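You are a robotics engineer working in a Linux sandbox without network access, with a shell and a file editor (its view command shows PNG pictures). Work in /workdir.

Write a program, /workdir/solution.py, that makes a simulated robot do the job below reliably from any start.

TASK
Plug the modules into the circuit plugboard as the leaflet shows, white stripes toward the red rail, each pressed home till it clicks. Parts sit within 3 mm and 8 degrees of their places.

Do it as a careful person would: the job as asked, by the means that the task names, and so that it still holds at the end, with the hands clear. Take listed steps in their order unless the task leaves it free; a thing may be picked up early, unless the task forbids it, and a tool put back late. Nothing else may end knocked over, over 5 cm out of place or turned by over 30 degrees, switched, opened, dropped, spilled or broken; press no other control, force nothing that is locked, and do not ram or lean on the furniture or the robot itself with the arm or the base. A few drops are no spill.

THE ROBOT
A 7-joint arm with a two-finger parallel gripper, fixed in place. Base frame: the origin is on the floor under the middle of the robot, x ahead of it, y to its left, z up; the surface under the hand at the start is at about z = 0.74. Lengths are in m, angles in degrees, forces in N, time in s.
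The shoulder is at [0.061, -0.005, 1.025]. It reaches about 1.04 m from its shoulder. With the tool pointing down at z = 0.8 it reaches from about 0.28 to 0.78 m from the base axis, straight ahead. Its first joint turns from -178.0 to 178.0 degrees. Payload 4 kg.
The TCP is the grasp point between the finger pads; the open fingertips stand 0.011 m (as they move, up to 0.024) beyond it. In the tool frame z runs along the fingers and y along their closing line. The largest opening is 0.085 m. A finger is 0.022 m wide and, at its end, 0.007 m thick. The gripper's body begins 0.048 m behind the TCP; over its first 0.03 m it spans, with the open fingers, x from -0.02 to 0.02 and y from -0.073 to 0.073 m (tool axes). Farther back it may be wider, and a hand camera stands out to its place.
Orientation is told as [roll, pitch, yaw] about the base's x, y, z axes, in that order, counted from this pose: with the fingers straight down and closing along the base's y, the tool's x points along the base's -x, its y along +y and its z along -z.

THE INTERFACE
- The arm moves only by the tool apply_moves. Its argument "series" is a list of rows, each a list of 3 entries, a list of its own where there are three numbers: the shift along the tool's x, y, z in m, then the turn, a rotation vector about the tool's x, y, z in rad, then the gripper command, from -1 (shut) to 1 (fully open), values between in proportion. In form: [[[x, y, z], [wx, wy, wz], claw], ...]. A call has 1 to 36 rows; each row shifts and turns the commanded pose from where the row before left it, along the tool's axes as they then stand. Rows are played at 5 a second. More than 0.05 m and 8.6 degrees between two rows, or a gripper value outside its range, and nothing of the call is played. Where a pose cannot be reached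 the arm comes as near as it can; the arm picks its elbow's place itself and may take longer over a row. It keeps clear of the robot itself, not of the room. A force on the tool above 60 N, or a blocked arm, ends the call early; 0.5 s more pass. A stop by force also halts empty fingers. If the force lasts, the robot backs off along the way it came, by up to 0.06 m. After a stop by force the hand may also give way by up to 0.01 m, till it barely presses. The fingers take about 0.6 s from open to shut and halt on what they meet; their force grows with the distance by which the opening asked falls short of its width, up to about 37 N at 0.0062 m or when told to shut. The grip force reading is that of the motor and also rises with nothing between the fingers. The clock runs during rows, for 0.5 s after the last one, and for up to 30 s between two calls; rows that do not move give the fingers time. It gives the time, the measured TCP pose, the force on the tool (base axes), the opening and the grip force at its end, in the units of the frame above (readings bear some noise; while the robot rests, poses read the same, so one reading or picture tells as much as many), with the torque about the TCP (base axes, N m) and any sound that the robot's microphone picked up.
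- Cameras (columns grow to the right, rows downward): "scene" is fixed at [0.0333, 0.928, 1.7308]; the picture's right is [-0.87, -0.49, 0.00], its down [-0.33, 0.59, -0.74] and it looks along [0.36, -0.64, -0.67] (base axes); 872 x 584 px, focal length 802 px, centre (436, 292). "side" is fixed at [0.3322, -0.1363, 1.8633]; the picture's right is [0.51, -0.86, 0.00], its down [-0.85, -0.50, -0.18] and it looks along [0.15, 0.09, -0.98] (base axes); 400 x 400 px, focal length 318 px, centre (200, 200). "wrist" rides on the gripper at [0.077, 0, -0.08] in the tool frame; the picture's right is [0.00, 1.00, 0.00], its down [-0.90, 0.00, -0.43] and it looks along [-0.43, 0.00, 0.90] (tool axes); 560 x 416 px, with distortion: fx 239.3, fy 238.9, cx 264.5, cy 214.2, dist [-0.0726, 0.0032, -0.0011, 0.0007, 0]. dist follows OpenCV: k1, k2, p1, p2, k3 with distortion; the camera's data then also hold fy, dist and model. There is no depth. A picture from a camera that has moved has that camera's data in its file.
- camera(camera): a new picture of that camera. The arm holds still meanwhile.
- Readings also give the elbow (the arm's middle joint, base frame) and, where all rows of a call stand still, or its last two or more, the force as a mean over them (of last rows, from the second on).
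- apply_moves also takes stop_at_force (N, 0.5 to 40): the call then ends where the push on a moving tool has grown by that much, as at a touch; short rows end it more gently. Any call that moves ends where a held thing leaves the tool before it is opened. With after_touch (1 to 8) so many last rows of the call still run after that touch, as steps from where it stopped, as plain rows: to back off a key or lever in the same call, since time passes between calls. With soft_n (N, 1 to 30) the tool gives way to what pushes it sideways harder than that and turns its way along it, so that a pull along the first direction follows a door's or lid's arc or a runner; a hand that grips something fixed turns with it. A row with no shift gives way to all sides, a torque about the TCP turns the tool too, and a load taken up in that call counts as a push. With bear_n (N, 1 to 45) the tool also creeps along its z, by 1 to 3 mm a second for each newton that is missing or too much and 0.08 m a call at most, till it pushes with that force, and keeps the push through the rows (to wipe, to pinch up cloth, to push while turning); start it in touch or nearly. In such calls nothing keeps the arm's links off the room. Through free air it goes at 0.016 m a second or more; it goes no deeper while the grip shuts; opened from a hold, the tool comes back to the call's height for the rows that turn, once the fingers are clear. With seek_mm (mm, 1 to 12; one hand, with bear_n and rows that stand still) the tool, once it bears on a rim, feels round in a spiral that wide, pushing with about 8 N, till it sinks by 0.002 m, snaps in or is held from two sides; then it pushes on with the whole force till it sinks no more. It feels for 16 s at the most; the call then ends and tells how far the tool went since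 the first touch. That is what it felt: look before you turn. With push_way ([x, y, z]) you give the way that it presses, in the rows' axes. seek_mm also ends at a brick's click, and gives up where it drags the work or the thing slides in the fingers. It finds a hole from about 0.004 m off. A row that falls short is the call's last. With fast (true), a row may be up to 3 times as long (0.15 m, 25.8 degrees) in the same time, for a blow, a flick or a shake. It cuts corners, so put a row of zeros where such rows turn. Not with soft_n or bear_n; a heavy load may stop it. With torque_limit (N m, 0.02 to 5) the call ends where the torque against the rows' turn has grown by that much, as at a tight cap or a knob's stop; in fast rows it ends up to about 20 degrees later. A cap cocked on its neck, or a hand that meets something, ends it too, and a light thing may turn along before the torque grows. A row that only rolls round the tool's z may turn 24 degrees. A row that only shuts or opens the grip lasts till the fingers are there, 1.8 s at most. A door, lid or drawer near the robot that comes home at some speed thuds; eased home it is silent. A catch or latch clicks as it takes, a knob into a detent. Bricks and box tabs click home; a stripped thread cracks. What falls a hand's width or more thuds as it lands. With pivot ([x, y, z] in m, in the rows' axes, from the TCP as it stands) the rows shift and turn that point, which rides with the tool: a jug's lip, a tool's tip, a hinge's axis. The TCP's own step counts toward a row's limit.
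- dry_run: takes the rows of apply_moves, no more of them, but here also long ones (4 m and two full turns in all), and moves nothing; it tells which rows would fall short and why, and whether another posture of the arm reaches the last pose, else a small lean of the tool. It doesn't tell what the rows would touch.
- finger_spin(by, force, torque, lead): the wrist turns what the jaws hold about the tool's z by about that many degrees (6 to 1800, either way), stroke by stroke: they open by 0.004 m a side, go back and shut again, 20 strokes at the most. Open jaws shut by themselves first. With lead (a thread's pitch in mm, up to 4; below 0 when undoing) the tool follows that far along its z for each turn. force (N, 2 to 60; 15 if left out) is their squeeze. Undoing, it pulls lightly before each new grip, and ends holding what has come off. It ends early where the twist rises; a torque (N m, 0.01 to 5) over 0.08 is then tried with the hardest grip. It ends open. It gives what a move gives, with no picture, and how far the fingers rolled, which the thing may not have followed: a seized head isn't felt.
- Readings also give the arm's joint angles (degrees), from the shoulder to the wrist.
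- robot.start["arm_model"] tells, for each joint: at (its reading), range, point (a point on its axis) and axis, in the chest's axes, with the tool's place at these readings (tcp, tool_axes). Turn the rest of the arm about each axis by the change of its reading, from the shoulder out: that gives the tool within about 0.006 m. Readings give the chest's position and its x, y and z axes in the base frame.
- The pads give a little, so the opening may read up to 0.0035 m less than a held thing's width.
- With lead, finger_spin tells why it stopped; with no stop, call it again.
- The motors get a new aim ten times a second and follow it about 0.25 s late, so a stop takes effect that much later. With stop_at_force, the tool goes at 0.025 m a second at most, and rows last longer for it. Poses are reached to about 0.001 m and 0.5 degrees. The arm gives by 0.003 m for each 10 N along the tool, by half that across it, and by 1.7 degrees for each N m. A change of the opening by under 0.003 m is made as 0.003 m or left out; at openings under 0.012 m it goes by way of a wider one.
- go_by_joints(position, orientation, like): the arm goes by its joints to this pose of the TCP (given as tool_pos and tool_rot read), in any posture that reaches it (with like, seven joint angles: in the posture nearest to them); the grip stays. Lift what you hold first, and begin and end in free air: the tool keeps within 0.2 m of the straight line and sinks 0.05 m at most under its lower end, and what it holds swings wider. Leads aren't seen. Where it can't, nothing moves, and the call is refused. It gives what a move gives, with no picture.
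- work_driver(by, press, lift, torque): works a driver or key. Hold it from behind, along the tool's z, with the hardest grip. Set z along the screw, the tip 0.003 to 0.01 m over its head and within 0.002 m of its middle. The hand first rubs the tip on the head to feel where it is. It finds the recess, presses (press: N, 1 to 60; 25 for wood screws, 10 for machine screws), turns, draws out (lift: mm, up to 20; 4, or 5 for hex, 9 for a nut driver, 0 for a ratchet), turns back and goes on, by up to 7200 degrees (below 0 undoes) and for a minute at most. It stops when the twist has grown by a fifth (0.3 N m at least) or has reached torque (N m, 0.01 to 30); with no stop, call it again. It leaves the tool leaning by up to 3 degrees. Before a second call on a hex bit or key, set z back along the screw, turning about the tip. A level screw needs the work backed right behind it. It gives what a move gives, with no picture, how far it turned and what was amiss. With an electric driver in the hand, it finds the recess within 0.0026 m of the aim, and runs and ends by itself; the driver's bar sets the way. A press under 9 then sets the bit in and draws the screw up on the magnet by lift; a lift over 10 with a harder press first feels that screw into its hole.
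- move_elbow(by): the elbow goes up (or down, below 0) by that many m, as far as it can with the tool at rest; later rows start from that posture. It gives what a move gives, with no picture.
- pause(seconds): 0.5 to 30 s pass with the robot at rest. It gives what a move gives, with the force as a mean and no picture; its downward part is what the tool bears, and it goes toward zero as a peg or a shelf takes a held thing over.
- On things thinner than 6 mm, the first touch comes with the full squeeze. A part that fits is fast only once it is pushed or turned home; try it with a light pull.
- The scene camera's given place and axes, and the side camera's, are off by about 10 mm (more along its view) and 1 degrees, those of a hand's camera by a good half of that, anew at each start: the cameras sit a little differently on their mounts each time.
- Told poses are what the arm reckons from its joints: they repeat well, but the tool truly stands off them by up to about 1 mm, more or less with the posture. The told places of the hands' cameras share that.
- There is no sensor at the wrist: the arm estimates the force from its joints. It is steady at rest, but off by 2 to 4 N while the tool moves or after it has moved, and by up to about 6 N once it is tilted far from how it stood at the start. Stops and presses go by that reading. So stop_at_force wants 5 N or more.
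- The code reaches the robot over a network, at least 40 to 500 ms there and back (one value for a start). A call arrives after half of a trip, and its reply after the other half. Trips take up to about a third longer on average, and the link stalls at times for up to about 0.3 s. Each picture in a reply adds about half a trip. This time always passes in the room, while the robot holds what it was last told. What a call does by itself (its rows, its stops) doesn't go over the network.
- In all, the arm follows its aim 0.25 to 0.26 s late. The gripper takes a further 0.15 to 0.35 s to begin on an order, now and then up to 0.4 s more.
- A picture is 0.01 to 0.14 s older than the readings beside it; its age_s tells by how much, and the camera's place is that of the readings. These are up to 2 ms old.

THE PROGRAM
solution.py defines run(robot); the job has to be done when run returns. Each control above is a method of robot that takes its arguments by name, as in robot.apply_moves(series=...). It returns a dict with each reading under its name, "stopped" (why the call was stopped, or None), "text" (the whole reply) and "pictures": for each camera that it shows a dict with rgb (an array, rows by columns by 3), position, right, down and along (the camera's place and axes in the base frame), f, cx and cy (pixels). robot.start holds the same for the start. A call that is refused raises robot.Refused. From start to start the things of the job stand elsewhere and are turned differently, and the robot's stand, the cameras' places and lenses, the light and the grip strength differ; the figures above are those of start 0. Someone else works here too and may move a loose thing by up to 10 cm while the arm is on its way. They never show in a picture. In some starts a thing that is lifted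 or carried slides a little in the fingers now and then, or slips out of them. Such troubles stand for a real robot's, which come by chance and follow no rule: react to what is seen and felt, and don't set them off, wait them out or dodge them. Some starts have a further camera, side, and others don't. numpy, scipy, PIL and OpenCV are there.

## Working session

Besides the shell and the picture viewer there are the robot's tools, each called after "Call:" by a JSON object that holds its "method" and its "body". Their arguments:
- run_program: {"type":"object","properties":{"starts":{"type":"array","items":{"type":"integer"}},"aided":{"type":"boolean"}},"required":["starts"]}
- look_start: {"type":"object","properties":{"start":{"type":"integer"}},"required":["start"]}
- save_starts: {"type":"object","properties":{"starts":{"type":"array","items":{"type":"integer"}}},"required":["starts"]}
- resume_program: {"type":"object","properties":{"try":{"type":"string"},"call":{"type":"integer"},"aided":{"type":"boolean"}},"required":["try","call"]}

Start 0 reads:
time_s: 0.0
tool_pos: [0.4465, -0.1094, 1.0519]
tool_rot: [0.0, 0.0, 0.0]
ft_force: [0.0, 0.0, 0.0]
ft_torque: [0.0, 0.0, 0.0]
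finger_gap: 0.0851
grip_force: 0.0
joint angles: [6.3, 13.7, 28.6, 91.1, -6.7, 77.0, -156.8]
elbow: [0.1617, 0.0051, 1.4331]
chest position: [-0.0, 0.0, 1.0249]
chest axes: [[1.0, -0.0002, 0.0], [0.0002, 1.0, 0.0], [0.0, 0.0, 1.0]]
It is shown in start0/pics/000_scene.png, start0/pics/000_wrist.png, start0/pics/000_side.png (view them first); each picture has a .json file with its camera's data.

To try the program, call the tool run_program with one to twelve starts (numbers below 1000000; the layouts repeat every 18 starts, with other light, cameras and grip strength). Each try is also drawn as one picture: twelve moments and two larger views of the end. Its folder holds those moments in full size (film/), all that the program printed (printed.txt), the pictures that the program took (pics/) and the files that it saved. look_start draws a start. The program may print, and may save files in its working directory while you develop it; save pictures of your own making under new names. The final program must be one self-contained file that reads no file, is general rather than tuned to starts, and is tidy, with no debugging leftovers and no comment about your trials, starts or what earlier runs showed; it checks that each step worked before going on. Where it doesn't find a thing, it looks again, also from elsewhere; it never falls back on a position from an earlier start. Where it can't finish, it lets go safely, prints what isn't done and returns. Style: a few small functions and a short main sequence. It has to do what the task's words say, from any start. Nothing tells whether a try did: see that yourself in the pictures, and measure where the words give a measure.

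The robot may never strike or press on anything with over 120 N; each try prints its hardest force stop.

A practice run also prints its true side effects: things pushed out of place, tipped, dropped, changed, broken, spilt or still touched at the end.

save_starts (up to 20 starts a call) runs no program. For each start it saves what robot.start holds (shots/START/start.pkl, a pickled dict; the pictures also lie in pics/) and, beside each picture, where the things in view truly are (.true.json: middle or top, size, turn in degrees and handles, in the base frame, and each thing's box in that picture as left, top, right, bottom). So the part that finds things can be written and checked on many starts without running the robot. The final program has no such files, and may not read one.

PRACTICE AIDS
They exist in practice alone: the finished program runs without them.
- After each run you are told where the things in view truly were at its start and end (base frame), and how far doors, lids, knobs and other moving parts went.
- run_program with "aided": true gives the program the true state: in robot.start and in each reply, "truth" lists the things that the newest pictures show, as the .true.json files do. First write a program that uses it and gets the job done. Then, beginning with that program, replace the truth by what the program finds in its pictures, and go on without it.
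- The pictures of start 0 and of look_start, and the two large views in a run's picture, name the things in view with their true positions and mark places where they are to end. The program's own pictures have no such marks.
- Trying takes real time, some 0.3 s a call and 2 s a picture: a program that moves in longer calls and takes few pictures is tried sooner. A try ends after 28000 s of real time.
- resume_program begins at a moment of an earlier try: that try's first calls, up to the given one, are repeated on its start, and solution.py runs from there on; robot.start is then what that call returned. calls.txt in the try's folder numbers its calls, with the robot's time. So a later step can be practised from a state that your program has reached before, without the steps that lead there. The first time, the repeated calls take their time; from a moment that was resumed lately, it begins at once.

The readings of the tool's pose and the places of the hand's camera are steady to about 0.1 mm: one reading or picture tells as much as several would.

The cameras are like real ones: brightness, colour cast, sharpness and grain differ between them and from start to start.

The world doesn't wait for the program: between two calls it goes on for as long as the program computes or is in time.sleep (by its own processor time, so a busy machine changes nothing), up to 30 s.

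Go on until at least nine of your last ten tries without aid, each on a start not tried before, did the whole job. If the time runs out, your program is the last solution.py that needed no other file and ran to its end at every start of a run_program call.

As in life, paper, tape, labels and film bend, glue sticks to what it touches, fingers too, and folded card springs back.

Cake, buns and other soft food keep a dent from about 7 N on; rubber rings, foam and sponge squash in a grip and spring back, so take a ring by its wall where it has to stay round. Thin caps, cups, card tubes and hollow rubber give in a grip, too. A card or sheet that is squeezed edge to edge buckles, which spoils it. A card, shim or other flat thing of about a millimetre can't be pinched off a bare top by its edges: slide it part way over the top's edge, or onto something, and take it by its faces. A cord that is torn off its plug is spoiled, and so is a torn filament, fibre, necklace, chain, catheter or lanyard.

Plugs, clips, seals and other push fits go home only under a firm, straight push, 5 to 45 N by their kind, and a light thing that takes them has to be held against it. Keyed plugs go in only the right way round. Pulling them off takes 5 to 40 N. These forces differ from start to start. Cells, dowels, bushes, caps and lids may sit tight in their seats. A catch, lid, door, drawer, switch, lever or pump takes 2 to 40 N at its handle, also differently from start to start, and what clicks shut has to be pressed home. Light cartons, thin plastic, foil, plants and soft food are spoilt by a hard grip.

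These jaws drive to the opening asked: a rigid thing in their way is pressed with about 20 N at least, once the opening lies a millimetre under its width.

```bash
cd /workdir; ls -laR . | head -50; for f in start0/pics/*.json; do echo $f; cat $f; echo; done; nproc; python3 -c "import cv2, scipy, numpy; print(cv2.__version__, scipy.__version__, numpy.__version__)"; pip list 2>/dev/null
```

```text
.:
total 16
drwxr-xr-x  4 agent agent 4096 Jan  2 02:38 .
drwxr-xr-x 22 root  root  4096 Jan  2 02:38 ..
drwxr-xr-x  2 agent agent 4096 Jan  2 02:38 pics
drwxr-xr-x  3 agent agent 4096 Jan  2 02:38 start0

./pics:
total 8
drwxr-xr-x 2 agent agent 4096 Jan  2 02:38 .
drwxr-xr-x 4 agent agent 4096 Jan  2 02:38 ..

./start0:
total 12
drwxr-xr-x 3 agent agent 4096 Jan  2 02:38 .
drwxr-xr-x 4 agent agent 4096 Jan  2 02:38 ..
drwxr-xr-x 2 agent agent 4096 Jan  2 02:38 pics

./start0/pics:
total 1388
drwxr-xr-x 2 agent agent   4096 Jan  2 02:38 .
drwxr-xr-x 3 agent agent   4096 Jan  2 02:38 ..
-rw-r--r-- 1 agent agent    196 Jan  1  1970 000_scene.json
-rw-r--r-- 1 agent agent 770474 Jan  1  1970 000_scene.png
-rw-r--r-- 1 agent agent    199 Jan  1  1970 000_side.json
-rw-r--r-- 1 agent agent 280681 Jan  1  1970 000_side.png
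-rw-r--r-- 1 agent agent    275 Jan  1  1970 000_wrist.json
-rw-r--r-- 1 agent agent 342270 Jan  1  1970 000_wrist.png
start0/pics/000_scene.json
{"position": [0.0333, 0.928, 1.7308], "right": [-0.8723, -0.489, 0.0], "down": [-0.3294, 0.5876, -0.7391], "along": [0.3614, -0.6447, -0.6736], "f": 802.3, "cx": 436.0, "cy": 292.0, "age_s": 0.08}
start0/pics/000_side.json
{"position": [0.3322, -0.1363, 1.8633], "right": [0.5066, -0.8622, 0.0], "down": [-0.8484, -0.4985, -0.1778], "along": [0.1533, 0.0901, -0.9841], "f": 317.6, "cx": 200.0, "cy": 200.0, "age_s": 0.076}
start0/pics/000_wrist.json
{"position": [0.3695, -0.1092, 1.1314], "right": [-0.0008, 1.0, 0.0009], "down": [0.9025, 0.0003, 0.4308], "along": [0.4308, 0.0012, -0.9025], "f": 239.3, "cx": 264.5, "cy": 214.2, "fy": 238.9, "dist": [-0.0726, 0.0032, -0.0011, 0.0007, 0], "model": "radial", "age_s": 0.038}
2
4.12.0 1.16.1 2.3.5
```

View /workdir/start0/pics/000_scene.png

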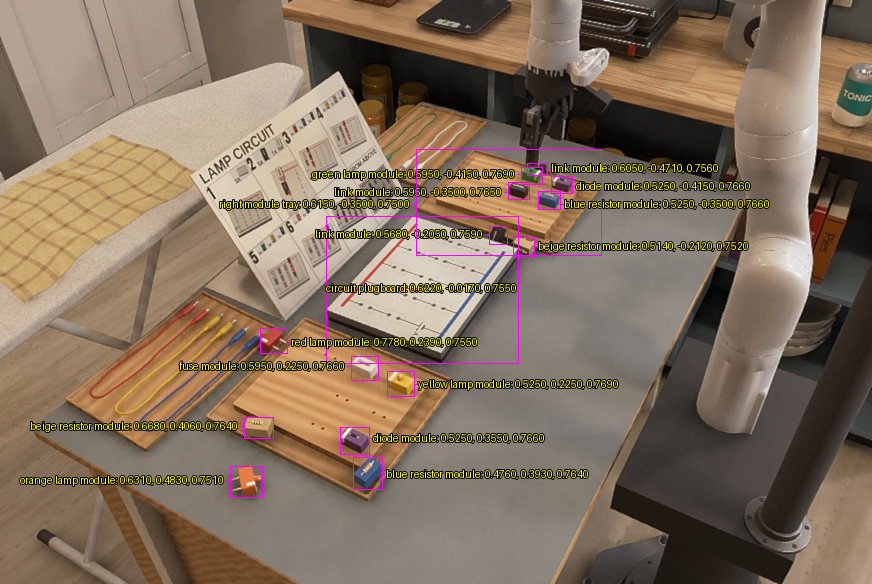

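View /workdir/start0/pics/000_wrist.png

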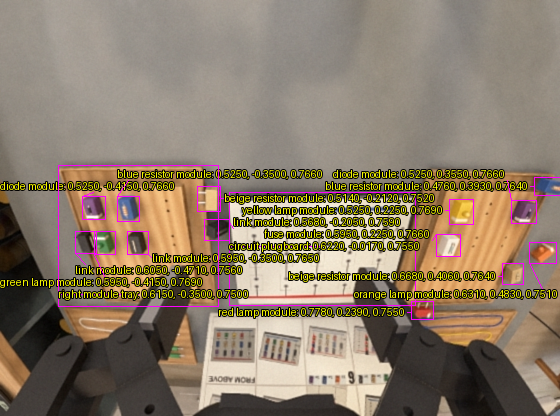

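View /workdir/start0/pics/000_side.png

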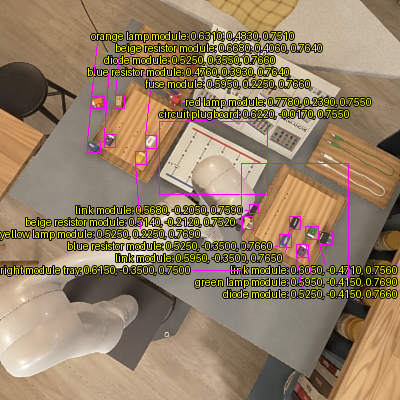

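Call:
{"method": "save_starts", "body": {"starts": [0,1,2,3,4,5,6,7,8,9,10,11]}}

```text
shots/0: start.pkl, pics/000_scene.true.json, pics/000_wrist.true.json, pics/000_side.true.json
shots/1: start.pkl, pics/000_scene.true.json, pics/000_wrist.true.json, pics/000_side.true.json
shots/2: start.pkl, pics/000_scene.true.json, pics/000_wrist.true.json, pics/000_side.true.json
shots/3: start.pkl, pics/000_scene.true.json, pics/000_wrist.true.json, pics/000_side.true.json
shots/4: start.pkl, pics/000_scene.true.json, pics/000_wrist.true.json, pics/000_side.true.json
shots/5: start.pkl, pics/000_scene.true.json, pics/000_wrist.true.json, pics/000_side.true.json
shots/6: start.pkl, pics/000_scene.true.json, pics/000_wrist.true.json, pics/000_side.true.json
shots/7: start.pkl, pics/000_scene.true.json, pics/000_wrist.true.json, pics/000_side.true.json
shots/8: start.pkl, pics/000_scene.true.json, pics/000_wrist.true.json, pics/000_side.true.json
shots/9: start.pkl, pics/000_scene.true.json, pics/000_wrist.true.json, pics/000_side.true.json
shots/10: start.pkl, pics/000_scene.true.json, pics/000_wrist.true.json, pics/000_side.true.json
shots/11: start.pkl, pics/000_scene.true.json, pics/000_wrist.true.json, pics/000_side.true.json
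```

```bash
cd /workdir; ls -R shots/0; cat shots/0/pics/000_scene.true.json; echo; python3 -c "
import pickle
s=pickle.load(open('shots/0/start.pkl','rb'))
for k,v in s.items():
    if k=='pictures':
        for c,p in v.items(): print(c,{a:(b if a!='rgb' else b.shape) for a,b in p.items()})
    else: print(k,v)
"
```

```text
shots/0:
pics
start.pkl

shots/0/pics:
000_scene.json
000_scene.png
000_scene.true.json
000_side.json
000_side.png
000_side.true.json
000_wrist.json
000_wrist.png
000_wrist.true.json
{"time_s": 0.0, "things": [{"name": "circuit plugboard", "centre": [0.622, -0.017, 0.755], "size": [0.31, 0.23, 0.03], "yaw": -88.0, "tilt": 0, "foot_top_z": [0.74, 0.77], "box": [326, 216, 518, 363]}, {"name": "fuse module", "centre": [0.595, 0.225, 0.766], "size": [0.022, 0.038, 0.038], "yaw": -90.0, "tilt": 0, "foot_top_z": [0.747, 0.785], "box": [351, 356, 378, 380]}, {"name": "link module", "centre": [0.595, -0.35, 0.765], "size": [0.022, 0.038, 0.037], "yaw": -90.0, "tilt": 0, "foot_top_z": [0.747, 0.784], "box": [508, 182, 529, 199]}, {"name": "link module", "centre": [0.568, -0.205, 0.759], "size": [0.022, 0.038, 0.037], "yaw": 172.0, "tilt": 59, "foot_top_z": [0.733, 0.784], "box": [489, 226, 507, 244]}, {"name": "blue resistor module", "centre": [0.476, 0.393, 0.764], "size": [0.022, 0.038, 0.038], "yaw": 174.0, "tilt": 0, "foot_top_z": [0.745, 0.783], "box": [353, 457, 382, 489]}, {"name": "red lamp module", "centre": [0.778, 0.239, 0.755], "size": [0.022, 0.038, 0.044], "yaw": 0.0, "tilt": 83, "foot_top_z": [0.741, 0.768], "box": [260, 328, 287, 353]}, {"name": "diode module", "centre": [0.525, 0.355, 0.766], "size": [0.022, 0.038, 0.038], "yaw": -90.0, "tilt": 0, "foot_top_z": [0.747, 0.785], "box": [340, 427, 369, 454]}, {"name": "beige resistor module",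 "centre": [0.514, -0.212, 0.752], "size": [0.022, 0.038, 0.038], "yaw": 85.0, "tilt": 95, "foot_top_z": [0.74, 0.765], "box": [513, 237, 534, 257]}, {"name": "yellow lamp module", "centre": [0.525, 0.225, 0.769], "size": [0.022, 0.038, 0.044], "yaw": -90.0, "tilt": 0, "foot_top_z": [0.747, 0.791], "box": [387, 371, 414, 396]}, {"name": "link module", "centre": [0.605, -0.471, 0.756], "size": [0.022, 0.038, 0.037], "yaw": -96.0, "tilt": 90, "foot_top_z": [0.745, 0.767], "box": [527, 163, 547, 175]}, {"name": "beige resistor module", "centre": [0.668, 0.406, 0.764], "size": [0.022, 0.038, 0.038], "yaw": 112.0, "tilt": 0, "foot_top_z": [0.745, 0.783], "box": [244, 417, 273, 438]}, {"name": "green lamp module", "centre": [0.595, -0.415, 0.769], "size": [0.022, 0.038, 0.044], "yaw": 90.0, "tilt": 0, "foot_top_z": [0.747, 0.791], "box": [521, 167, 542, 184]}, {"name": "diode module", "centre": [0.525, -0.415, 0.766], "size": [0.022, 0.038, 0.038], "yaw": -90.0, "tilt": 0, "foot_top_z": [0.747, 0.785], "box": [551, 176, 572, 193]}, {"name": "blue resistor module", "centre": [0.525, -0.35, 0.766], "size": [0.022, 0.038, 0.038], "yaw": -90.0, "tilt": 0, "foot_top_z": [0.747, 0.785], "box": [538, 191, 560, 209]}, {"name": "orange lamp module", "centre": [0.631, 0.483, 0.751], "size": [0.022, 0.038, 0.044], "yaw": 48.0, "tilt": 90, "foot_top_z": [0.74, 0.762], "box": [230, 466, 262, 497]}, {"name": "right module tray", "centre": [0.615, -0.35, 0.75], "size": [0.26, 0.31, 0.021], "yaw": -90.0, "tilt": 0, "foot_top_z": [0.74, 0.761], "box": [416, 149, 601, 255]}]}
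stopped None
text time_s: 0.0
tool_pos: [0.4465, -0.1094, 1.0519]
tool_rot: [0.0, 0.0, 0.0]
ft_force: [0.0, 0.0, 0.0]
ft_torque: [0.0, 0.0, 0.0]
finger_gap: 0.0851
grip_force: 0.0
joint angles: [6.3, 13.7, 28.6, 91.1, -6.7, 77.0, -156.8]
elbow: [0.1617, 0.0051, 1.4331]
chest position: [-0.0, 0.0, 1.0249]
chest axes: [[1.0, -0.0002, 0.0], [0.0002, 1.0, 0.0], [0.0, 0.0, 1.0]]
time_s 0.0
tool_pos [0.4465, -0.1094, 1.0519]
tool_rot [0.0, 0.0, 0.0]
ft_force [0.0, 0.0, 0.0]
ft_torque [0.0, 0.0, 0.0]
finger_gap 0.0851
grip_force 0.0
joint angles [6.3, 13.7, 28.6, 91.1, -6.7, 77.0, -156.8]
elbow [0.1617, 0.0051, 1.4331]
chest position [-0.0, 0.0, 1.0249]
chest axes [[1.0, -0.0002, 0.0], [0.0002, 1.0, 0.0], [0.0, 0.0, 1.0]]
scene {'position': array([0.0333, 0.928 , 1.7308]), 'right': array([-0.8723, -0.489 ,  0.    ]), 'down': array([-0.3294,  0.5876, -0.7391]), 'along': array([ 0.3614, -0.6447, -0.6736]), 'f': 802.3, 'cx': 436.0, 'cy': 292.0, 'age_s': 0.08, 'rgb': (584, 872, 3)}
wrist {'position': array([ 0.3695, -0.1092,  1.1314]), 'right': array([-8.e-04,  1.e+00,  9.e-04]), 'down': array([9.025e-01, 3.000e-04, 4.308e-01]), 'along': array([ 0.4308,  0.0012, -0.9025]), 'f': 239.3, 'cx': 264.5, 'cy': 214.2, 'fy': 238.9, 'dist': array([-0.0726,  0.0032, -0.0011,  0.0007,  0.    ]), 'model': 'radial', 'age_s': 0.038, 'rgb': (416, 560, 3)}
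side {'position': array([ 0.3322, -0.1363,  1.8633]), 'right': array([ 0.5066, -0.8622,  0.    ]), 'down': array([-0.8484, -0.4985, -0.1778]), 'along': array([ 0.1533,  0.0901, -0.9841]), 'f': 317.6, 'cx': 200.0, 'cy': 200.0, 'age_s': 0.076, 'rgb': (400, 400, 3)}
arm_model {'at': [6.26, 13.67, 28.61, 91.06, -6.69, 76.98, -156.84], 'range': [[-175.0, 175.0], [-126.0, 126.0], [-175.0, 175.0], [2.0, 145.0], [-175.0, 175.0], [-117.0, 117.0], [-175.0, 175.0]], 'point': [[0.06, 0.0, -0.1284], [0.0606, -0.0053, 0.0], [0.1107, -0.0063, 0.2044], [0.1625, 0.005, 0.4081], [0.3515, -0.069, 0.3604], [0.4464, -0.1095, 0.3366], [0.4465, -0.1092, 0.1691]], 'axis': [[0.0, 0.0, 1.0], [-0.109, 0.994, 0.0], [-0.2349, -0.0258, -0.9717], [0.3669, 0.9234, -0.1132], [-0.8956, 0.3835, 0.2254], [0.3937, 0.9193, 0.0003], [-0.0001, -0.0003, 1.0]], 'slides': [False, False, False, False, False, False, False], 'tcp': [0.4465, -0.1092, 0.0271], 'tool_axes': [[-1.0, 0.0004, -0.0001], [0.0004, 1.0, 0.0003], [0.0001, 0.0003, -1.0]]}
```

View /workdir/shots/0/pics/000_scene.png

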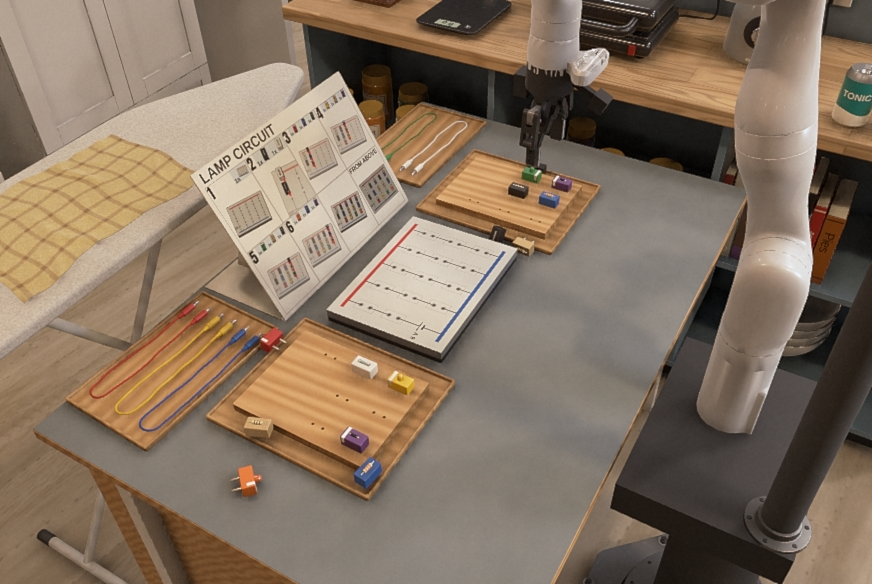

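```bash
cd /workdir; mkdir -p v; cat > mont.py <<'E'
import cv2, numpy as np, sys
def mont(files, cols, out, scale=1):
    ims=[cv2.imread(f) if isinstance(f,str) else f for f in files]
    ims=[cv2.resize(i,None,fx=scale,fy=scale,interpolation=cv2.INTER_CUBIC if scale>1 else cv2.INTER_AREA) for i in ims]
    h=max(i.shape[0] for i in ims); w=max(i.shape[1] for i in ims)
    rows=(len(ims)+cols-1)//cols
    M=np.zeros((rows*h,cols*w,3),np.uint8)
    for k,i in enumerate(ims):
        M[(k//cols)*h:(k//cols)*h+i.shape[0],(k%cols)*w:(k%cols)*w+i.shape[1]]=i
    cv2.imwrite(out,M)
E
python3 -c "
from mont import mont
mont([f'shots/{i}/pics/000_scene.png' for i in range(1,5)],2,'v/a.png')
mont([f'shots/{i}/pics/000_scene.png' for i in range(5,9)],2,'v/b.png')
"
python3 - <<'E'
import json,pickle,glob
for i in range(12):
    s=pickle.load(open(f'/workdir/shots/{i}/start.pkl','rb'))
    print(i,s['tool_pos'],s['tool_rot'],list(s['pictures']), s['pictures']['wrist']['rgb'].shape, s['pictures']['wrist']['f'], s['pictures']['scene']['position'],s['pictures']['scene']['f'])
    T={}
    for f in glob.glob(f'/workdir/shots/{i}/pics/*.true.json'):
        for t in json.load(open(f))['things']:
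            T[(t['name'],tuple(t['centre']))]=t
    if i<4:
      for k,t in sorted(T.items()):
        print('   ',t['name'],t['centre'],t['size'],t['yaw'],t['tilt'])
E
```

```text
0 [0.4465, -0.1094, 1.0519] [0.0, 0.0, 0.0] ['scene', 'wrist', 'side'] (416, 560, 3) 239.3 [0.0333 0.928  1.7308] 802.3
    beige resistor module [0.514, -0.212, 0.752] [0.022, 0.038, 0.038] 85.0 95
    beige resistor module [0.668, 0.406, 0.764] [0.022, 0.038, 0.038] 112.0 0
    blue resistor module [0.476, 0.393, 0.764] [0.022, 0.038, 0.038] 174.0 0
    blue resistor module [0.525, -0.35, 0.766] [0.022, 0.038, 0.038] -90.0 0
    circuit plugboard [0.622, -0.017, 0.755] [0.31, 0.23, 0.03] -88.0 0
    diode module [0.525, -0.415, 0.766] [0.022, 0.038, 0.038] -90.0 0
    diode module [0.525, 0.355, 0.766] [0.022, 0.038, 0.038] -90.0 0
    fuse module [0.595, 0.225, 0.766] [0.022, 0.038, 0.038] -90.0 0
    green lamp module [0.595, -0.415, 0.769] [0.022, 0.038, 0.044] 90.0 0
    link module [0.568, -0.205, 0.759] [0.022, 0.038, 0.037] 172.0 59
    link module [0.595, -0.35, 0.765] [0.022, 0.038, 0.037] -90.0 0
    link module [0.605, -0.471, 0.756] [0.022, 0.038, 0.037] -96.0 90
    orange lamp module [0.631, 0.483, 0.751] [0.022, 0.038, 0.044] 48.0 90
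    red lamp module [0.778, 0.239, 0.755] [0.022, 0.038, 0.044] 0.0 83
    right module tray [0.615, -0.35, 0.75] [0.26, 0.31, 0.021] -90.0 0
    yellow lamp module [0.525, 0.225, 0.769] [0.022, 0.038, 0.044] -90.0 0
1 [0.4481, 0.2631, 1.0402] [0.0, 0.0, 0.0] ['scene', 'wrist', 'side'] (416, 560, 3) 239.3 [ 0.0466 -0.5916  1.5171] 760.2
    beige resistor module [0.376, -0.216, 0.751] [0.022, 0.038, 0.038] -176.0 90
    beige resistor module [0.669, 0.413, 0.762] [0.022, 0.038, 0.038] -90.0 90
    blue resistor module [0.497, 0.399, 0.765] [0.022, 0.038, 0.038] -10.0 5
    blue resistor module [0.525, -0.35, 0.766] [0.022, 0.038, 0.038] -90.0 0
    circuit plugboard [0.615, -0.04, 0.755] [0.31, 0.23, 0.03] -91.0 0
    diode module [0.525, -0.415, 0.766] [0.022, 0.038, 0.038] -90.0 0
    diode module [0.525, 0.355, 0.766] [0.022, 0.038, 0.038] -90.0 0
    fuse module [0.785, 0.188, 0.758] [0.022, 0.038, 0.038] -1.0 155
    green lamp module [0.577, -0.49, 0.752] [0.022, 0.038, 0.044] -88.0 96
    left module tray [0.615, 0.29, 0.75] [0.26, 0.31, 0.021] -90.0 0
    link module [0.595, -0.285, 0.765] [0.022, 0.038, 0.037] -90.0 0
    link module [0.665, -0.285, 0.765] [0.022, 0.038, 0.037] -90.0 0
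    link module [0.776, -0.306, 0.76] [0.022, 0.038, 0.037] 180.0 105
    orange lamp module [0.595, 0.29, 0.769] [0.022, 0.038, 0.044] -90.0 0
    red lamp module [0.665, 0.225, 0.769] [0.022, 0.038, 0.044] -90.0 0
    yellow lamp module [0.525, 0.225, 0.769] [0.022, 0.038, 0.044] -90.0 0
2 [0.4303, -0.331, 1.0856] [0.0, 0.1, 0.0] ['scene', 'wrist', 'side'] (416, 560, 3) 239.3 [0.2382 0.5397 1.6493] 522.4
    beige resistor module [0.442, -0.42, 0.751] [0.022, 0.038, 0.038] 169.0 90
    beige resistor module [0.65, 0.417, 0.766] [0.022, 0.038, 0.038] 89.0 0
    blue resistor module [0.489, -0.359, 0.751] [0.022, 0.038, 0.038] 101.0 90
    blue resistor module [0.579, 0.354, 0.766] [0.022, 0.038, 0.038] -91.0 0
    circuit plugboard [0.683, 0.024, 0.755] [0.31, 0.23, 0.03] -95.0 0
    diode module [0.568, 0.47, 0.756] [0.022, 0.038, 0.038] 100.0 90
    diode module [0.575, -0.365, 0.766] [0.022, 0.038, 0.038] -90.0 0
    fuse module [0.647, 0.287, 0.766] [0.022, 0.038, 0.038] -91.0 0
    green lamp module [0.606, -0.415, 0.767] [0.022, 0.038, 0.044] 58.0 0
    link module [0.645, -0.3, 0.765] [0.022, 0.038, 0.037] -90.0 0
    link module [0.655, -0.15, 0.759] [0.022, 0.038, 0.037] 150.0 90
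    link module [0.827, -0.264, 0.752] [0.022, 0.038, 0.037] -4.0 95
    orange lamp module [0.678, 0.468, 0.76] [0.022, 0.038, 0.044] 89.0 84
    red lamp module [0.635, 0.237, 0.76] [0.022, 0.038, 0.044] -92.0 87
    right module tray [0.665, -0.3, 0.75] [0.26, 0.31, 0.021] -90.0 0
    yellow lamp module [0.577, 0.289, 0.769] [0.022, 0.038, 0.044] -91.0 0
3 [0.4126, 0.269, 1.0491] [0.0, 0.1, -0.1] ['scene', 'wrist', 'side'] (416, 560, 3) 239.3 [ 0.1046 -0.5532  1.9923] 802.3
    beige resistor module [0.457, -0.17, 0.751] [0.022, 0.038, 0.038] 65.0 90
    beige resistor module [0.698, 0.491, 0.758] [0.022, 0.038, 0.038] -111.0 159
    blue resistor module [0.575, -0.3, 0.766] [0.022, 0.038, 0.038] -90.0 0
    blue resistor module [0.582, 0.325, 0.766] [0.022, 0.038, 0.038] -91.0 0
    circuit plugboard [0.678, 0.011, 0.755] [0.31, 0.23, 0.03] -95.0 0
    diode module [0.551, 0.448, 0.762] [0.022, 0.038, 0.038] 89.0 90
    diode module [0.575, -0.365, 0.766] [0.022, 0.038, 0.038] -90.0 0
    fuse module [0.652, 0.26, 0.766] [0.022, 0.038, 0.038] -91.0 0
    green lamp module [0.658, -0.419, 0.761] [0.022, 0.038, 0.044] 90.0 80
    left module tray [0.672, 0.324, 0.75] [0.26, 0.31, 0.021] -91.0 0
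    link module [0.645, -0.3, 0.765] [0.022, 0.038, 0.037] -90.0 0
    link module [0.715, -0.235, 0.765] [0.022, 0.038, 0.037] -90.0 0
    link module [0.843, -0.254, 0.758] [0.022, 0.038, 0.037] 180.0 167
    orange lamp module [0.652, 0.325, 0.769] [0.022, 0.038, 0.044] -91.0 0
    red lamp module [0.722, 0.259, 0.769] [0.022, 0.038, 0.044] -91.0 0
    yellow lamp module [0.582, 0.26, 0.769] [0.022, 0.038, 0.044] -91.0 0
4 [0.4833, 0.2482, 1.0068] [0.0, 0.0, 0.0] ['scene', 'wrist', 'side'] (416, 560, 3) 239.3 [ 0.0625 -0.5795  1.4244] 743.6
5 [0.4027, -0.2218, 1.0901] [0.0, 0.0, 0.0] ['scene', 'wrist', 'side'] (416, 560, 3) 239.3 [0.1397 0.6988 1.3873] 708.9
6 [0.459, 0.0233, 1.0942] [0.0, 0.0, 0.0] ['scene', 'wrist', 'side'] (416, 560, 3) 239.3 [ 0.0356 -0.5946  1.5232] 740.3
7 [0.3965, 0.2327, 1.0971] [0.0, 0.0, 0.0] ['scene', 'wrist', 'side'] (416, 560, 3) 239.3 [ 0.1188 -0.6421  1.5235] 719.7
8 [0.4446, -0.1152, 1.0678] [0.0, 0.1, 0.0] ['scene', 'wrist', 'side'] (416, 560, 3) 239.3 [-0.0294  1.2407  1.9577] 802.3
9 [0.4732, 0.2673, 1.0514] [0.1, -0.1, 0.1] ['scene', 'wrist', 'side'] (416, 560, 3) 239.3 [ 0.291  -0.7916  1.4845] 594.9
10 [0.4313, 0.0739, 1.0818] [-0.1, -0.1, 0.1] ['scene', 'wrist', 'side'] (416, 560, 3) 239.3 [0.1743 0.7316 1.4879] 670.1
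11 [0.3234, -0.3287, 1.0552] [0.0, 0.0, 0.0] ['scene', 'wrist', 'side'] (416, 560, 3) 239.3 [0.1348 0.8694 1.8744] 757.0
```

View /workdir/v/a.png

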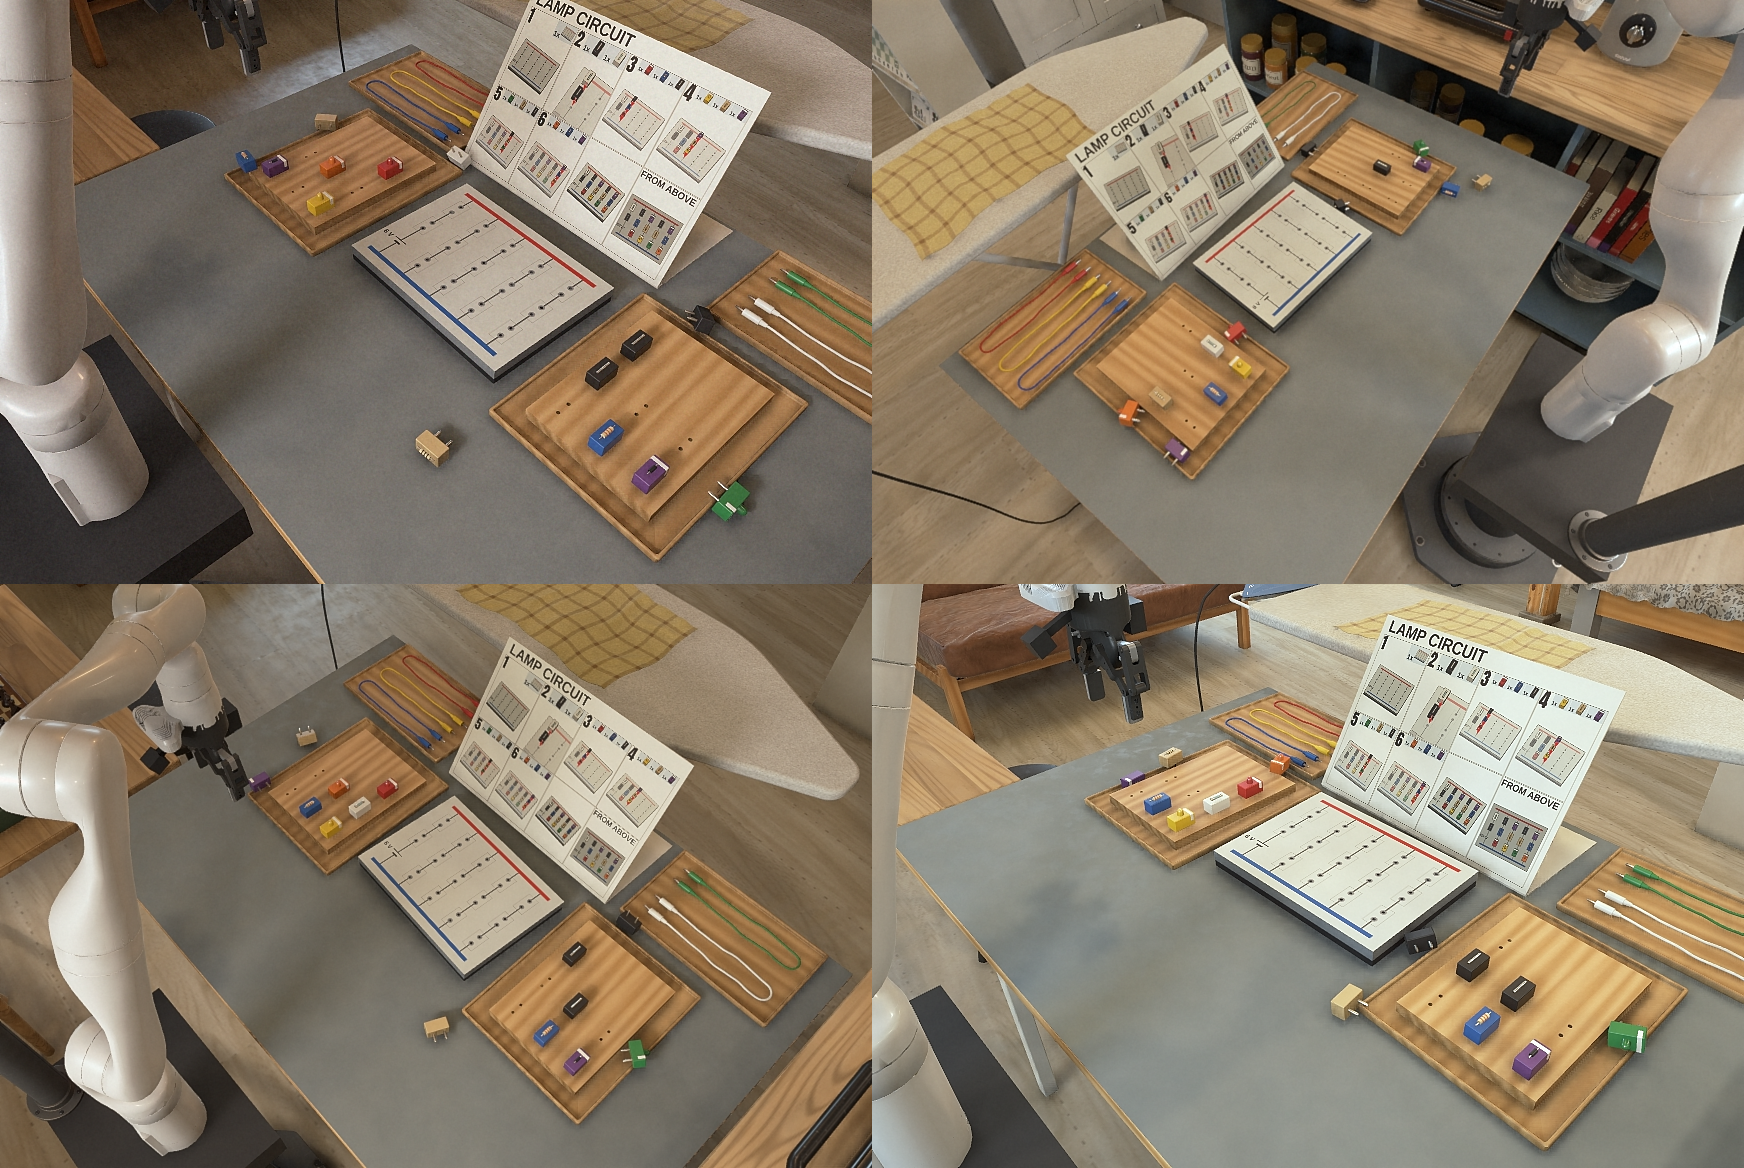

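Call:
{"method": "save_starts", "body": {"starts": [12,13,14,15,16,17,18,19,20,21]}}

```text
shots/12: start.pkl, pics/000_scene.true.json, pics/000_wrist.true.json, pics/000_side.true.json
shots/13: start.pkl, pics/000_scene.true.json, pics/000_wrist.true.json, pics/000_side.true.json
shots/14: start.pkl, pics/000_scene.true.json, pics/000_wrist.true.json, pics/000_side.true.json
shots/15: start.pkl, pics/000_scene.true.json, pics/000_wrist.true.json, pics/000_side.true.json
shots/16: start.pkl, pics/000_scene.true.json, pics/000_wrist.true.json, pics/000_side.true.json
shots/17: start.pkl, pics/000_scene.true.json, pics/000_wrist.true.json, pics/000_side.true.json
shots/18: start.pkl, pics/000_scene.true.json, pics/000_wrist.true.json, pics/000_side.true.json
shots/19: start.pkl, pics/000_scene.true.json, pics/000_wrist.true.json, pics/000_side.true.json
shots/20: start.pkl, pics/000_scene.true.json, pics/000_wrist.true.json, pics/000_side.true.json
shots/21: start.pkl, pics/000_scene.true.json, pics/000_wrist.true.json, pics/000_side.true.json
```

```bash
cd /workdir; python3 - <<'E'
import json,pickle,glob
for i in range(22):
    s=pickle.load(open(f'/workdir/shots/{i}/start.pkl','rb'))
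    print(i,s['tool_pos'],list(s['pictures']), s['pictures']['wrist']['f'], s['pictures']['scene']['position'],s['pictures']['scene']['f'], s['arm_model']['point'][1])
    T={}
    for f in glob.glob(f'/workdir/shots/{i}/pics/*.true.json'):
        for t in json.load(open(f))['things']:
            T[(t['name'],tuple(t['centre']))]=t
    if i>=4:
      print('   ','; '.join(f"{t['name'].replace(' module','').replace(' resistor','')} {t['centre'][0]},{t['centre'][1]},{t['centre'][2]} y{t['yaw']:.0f} t{t['tilt']}" for k,t in sorted(T.items()) if t['tilt']!=0 or abs(t['yaw']+90)>6 or 'plug' in t['name']), len([k for k in T if k[0].endswith('module')]))
E
python3 -c "
import cv2
i=cv2.imread('shots/1/pics/000_scene.png')[0:300,450:790]
cv2.imwrite('v/a.png',cv2.resize(i,None,fx=4,fy=4,interpolation=cv2.INTER_CUBIC))"
```

```text
0 [0.4465, -0.1094, 1.0519] ['scene', 'wrist', 'side'] 239.3 [0.0333 0.928  1.7308] 802.3 [0.0606, -0.0053, 0.0]
1 [0.4481, 0.2631, 1.0402] ['scene', 'wrist', 'side'] 239.3 [ 0.0466 -0.5916  1.5171] 760.2 [0.0621, -0.0049, 0.0]
2 [0.4303, -0.331, 1.0856] ['scene', 'wrist', 'side'] 239.3 [0.2382 0.5397 1.6493] 522.4 [0.0571, -0.0045, 0.0]
3 [0.4126, 0.269, 1.0491] ['scene', 'wrist', 'side'] 239.3 [ 0.1046 -0.5532  1.9923] 802.3 [0.0622, -0.0049, 0.0]
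4 [0.4833, 0.2482, 1.0068] ['scene', 'wrist', 'side'] 239.3 [ 0.0625 -0.5795  1.4244] 743.6 [0.0616, -0.0051, 0.0]
    beige 0.504,-0.164,0.752 y97 t95; beige 0.681,0.456,0.764 y-79 t0; circuit plugboard 0.684,0.025,0.755 y-88 t0; diode 0.597,0.457,0.756 y100 t90; green lamp 0.689,-0.416,0.76 y-90 t86; link 0.641,-0.158,0.758 y-90 t106; orange lamp 0.804,0.301,0.768 y114 t9 14
5 [0.4027, -0.2218, 1.0901] ['scene', 'wrist', 'side'] 239.3 [0.1397 0.6988 1.3873] 708.9 [0.0591, -0.0053, 0.0]
    beige 0.492,-0.191,0.757 y-76 t62; beige 0.781,0.3,0.758 y177 t159; circuit plugboard 0.615,0.02,0.755 y-90 t0; green lamp 0.664,-0.453,0.751 y16 t90; link 0.581,-0.162,0.752 y98 t95; orange lamp 0.546,0.196,0.757 y-28 t91 14
6 [0.459, 0.0233, 1.0942] ['scene', 'wrist', 'side'] 239.3 [ 0.0356 -0.5946  1.5232] 740.3 [0.0562, -0.0039, 0.0]
    beige 0.475,-0.133,0.758 y111 t159; beige 0.599,0.463,0.762 y-89 t90; blue 0.519,0.458,0.756 y-157 t90; circuit plugboard 0.626,0.011,0.755 y-91 t0; diode 0.403,0.447,0.751 y-156 t90; green lamp 0.629,-0.411,0.768 y170 t5; link 0.778,-0.225,0.759 y-180 t135; red lamp 0.582,0.194,0.752 y-91 t94 14
7 [0.3965, 0.2327, 1.0971] ['scene', 'wrist', 'side'] 239.3 [ 0.1188 -0.6421  1.5235] 719.7 [0.0613, -0.0052, 0.0]
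    beige 0.525,-0.185,0.766 y90 t0; beige 0.624,0.502,0.757 y88 t62; circuit plugboard 0.601,0.068,0.755 y-91 t0; diode 0.471,0.499,0.764 y160 t0; green lamp 0.587,-0.417,0.76 y-38 t149; link 0.552,-0.135,0.76 y90 t83; link 0.765,-0.185,0.762 y-180 t90; red lamp 0.785,0.304,0.757 y-15 t123 14
8 [0.4446, -0.1152, 1.0678] ['scene', 'wrist', 'side'] 239.3 [-0.0294  1.2407  1.9577] 802.3 [0.0599, -0.0054, 0.0]
    beige 0.481,-0.462,0.759 y168 t90; beige 0.596,0.475,0.76 y91 t103; blue 0.413,-0.371,0.751 y-177 t90; circuit plugboard 0.647,0.023,0.755 y-87 t0; green lamp 0.782,-0.227,0.756 y0 t126; link 0.598,-0.185,0.76 y-90 t90; link 0.614,-0.412,0.757 y91 t62 14
9 [0.4732, 0.2673, 1.0514] ['scene', 'wrist', 'side'] 239.3 [ 0.291  -0.7916  1.4845] 594.9 [0.0618, -0.0051, 0.0]
    beige 0.419,-0.221,0.751 y87 t90; beige 0.72,0.485,0.758 y-19 t159; blue 0.402,0.398,0.751 y-12 t90; circuit plugboard 0.611,-0.035,0.755 y-93 t0; diode 0.518,0.412,0.762 y-85 t90; fuse 0.762,0.215,0.764 y169 t0; green lamp 0.595,-0.415,0.769 y90 t0; link 0.582,-0.495,0.752 y110 t94; link 0.777,-0.303,0.759 y0 t142; orange lamp 0.571,0.172,0.759 y-91 t62 14
10 [0.4313, 0.0739, 1.0818] ['scene', 'wrist', 'side'] 239.3 [0.1743 0.7316 1.4879] 670.1 [0.0565, -0.0041, 0.0]
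    beige 0.496,-0.108,0.752 y71 t95; beige 0.666,0.511,0.76 y-90 t77; circuit plugboard 0.599,0.077,0.755 y-89 t0; fuse 0.597,0.508,0.764 y74 t0; green lamp 0.625,-0.368,0.76 y-90 t92; link 0.566,-0.365,0.76 y90 t82; link 0.584,-0.135,0.76 y90 t81; red lamp 0.543,0.25,0.756 y-87 t125 14
11 [0.3234, -0.3287, 1.0552] ['scene', 'wrist', 'side'] 239.3 [0.1348 0.8694 1.8744] 757.0 [0.0558, -0.0034, 0.0]Traceback (most recent call last):
  File "<stdin>", line 10, in <module>
  File "<stdin>", line 10, in <genexpr>
KeyError: 'tilt'
```

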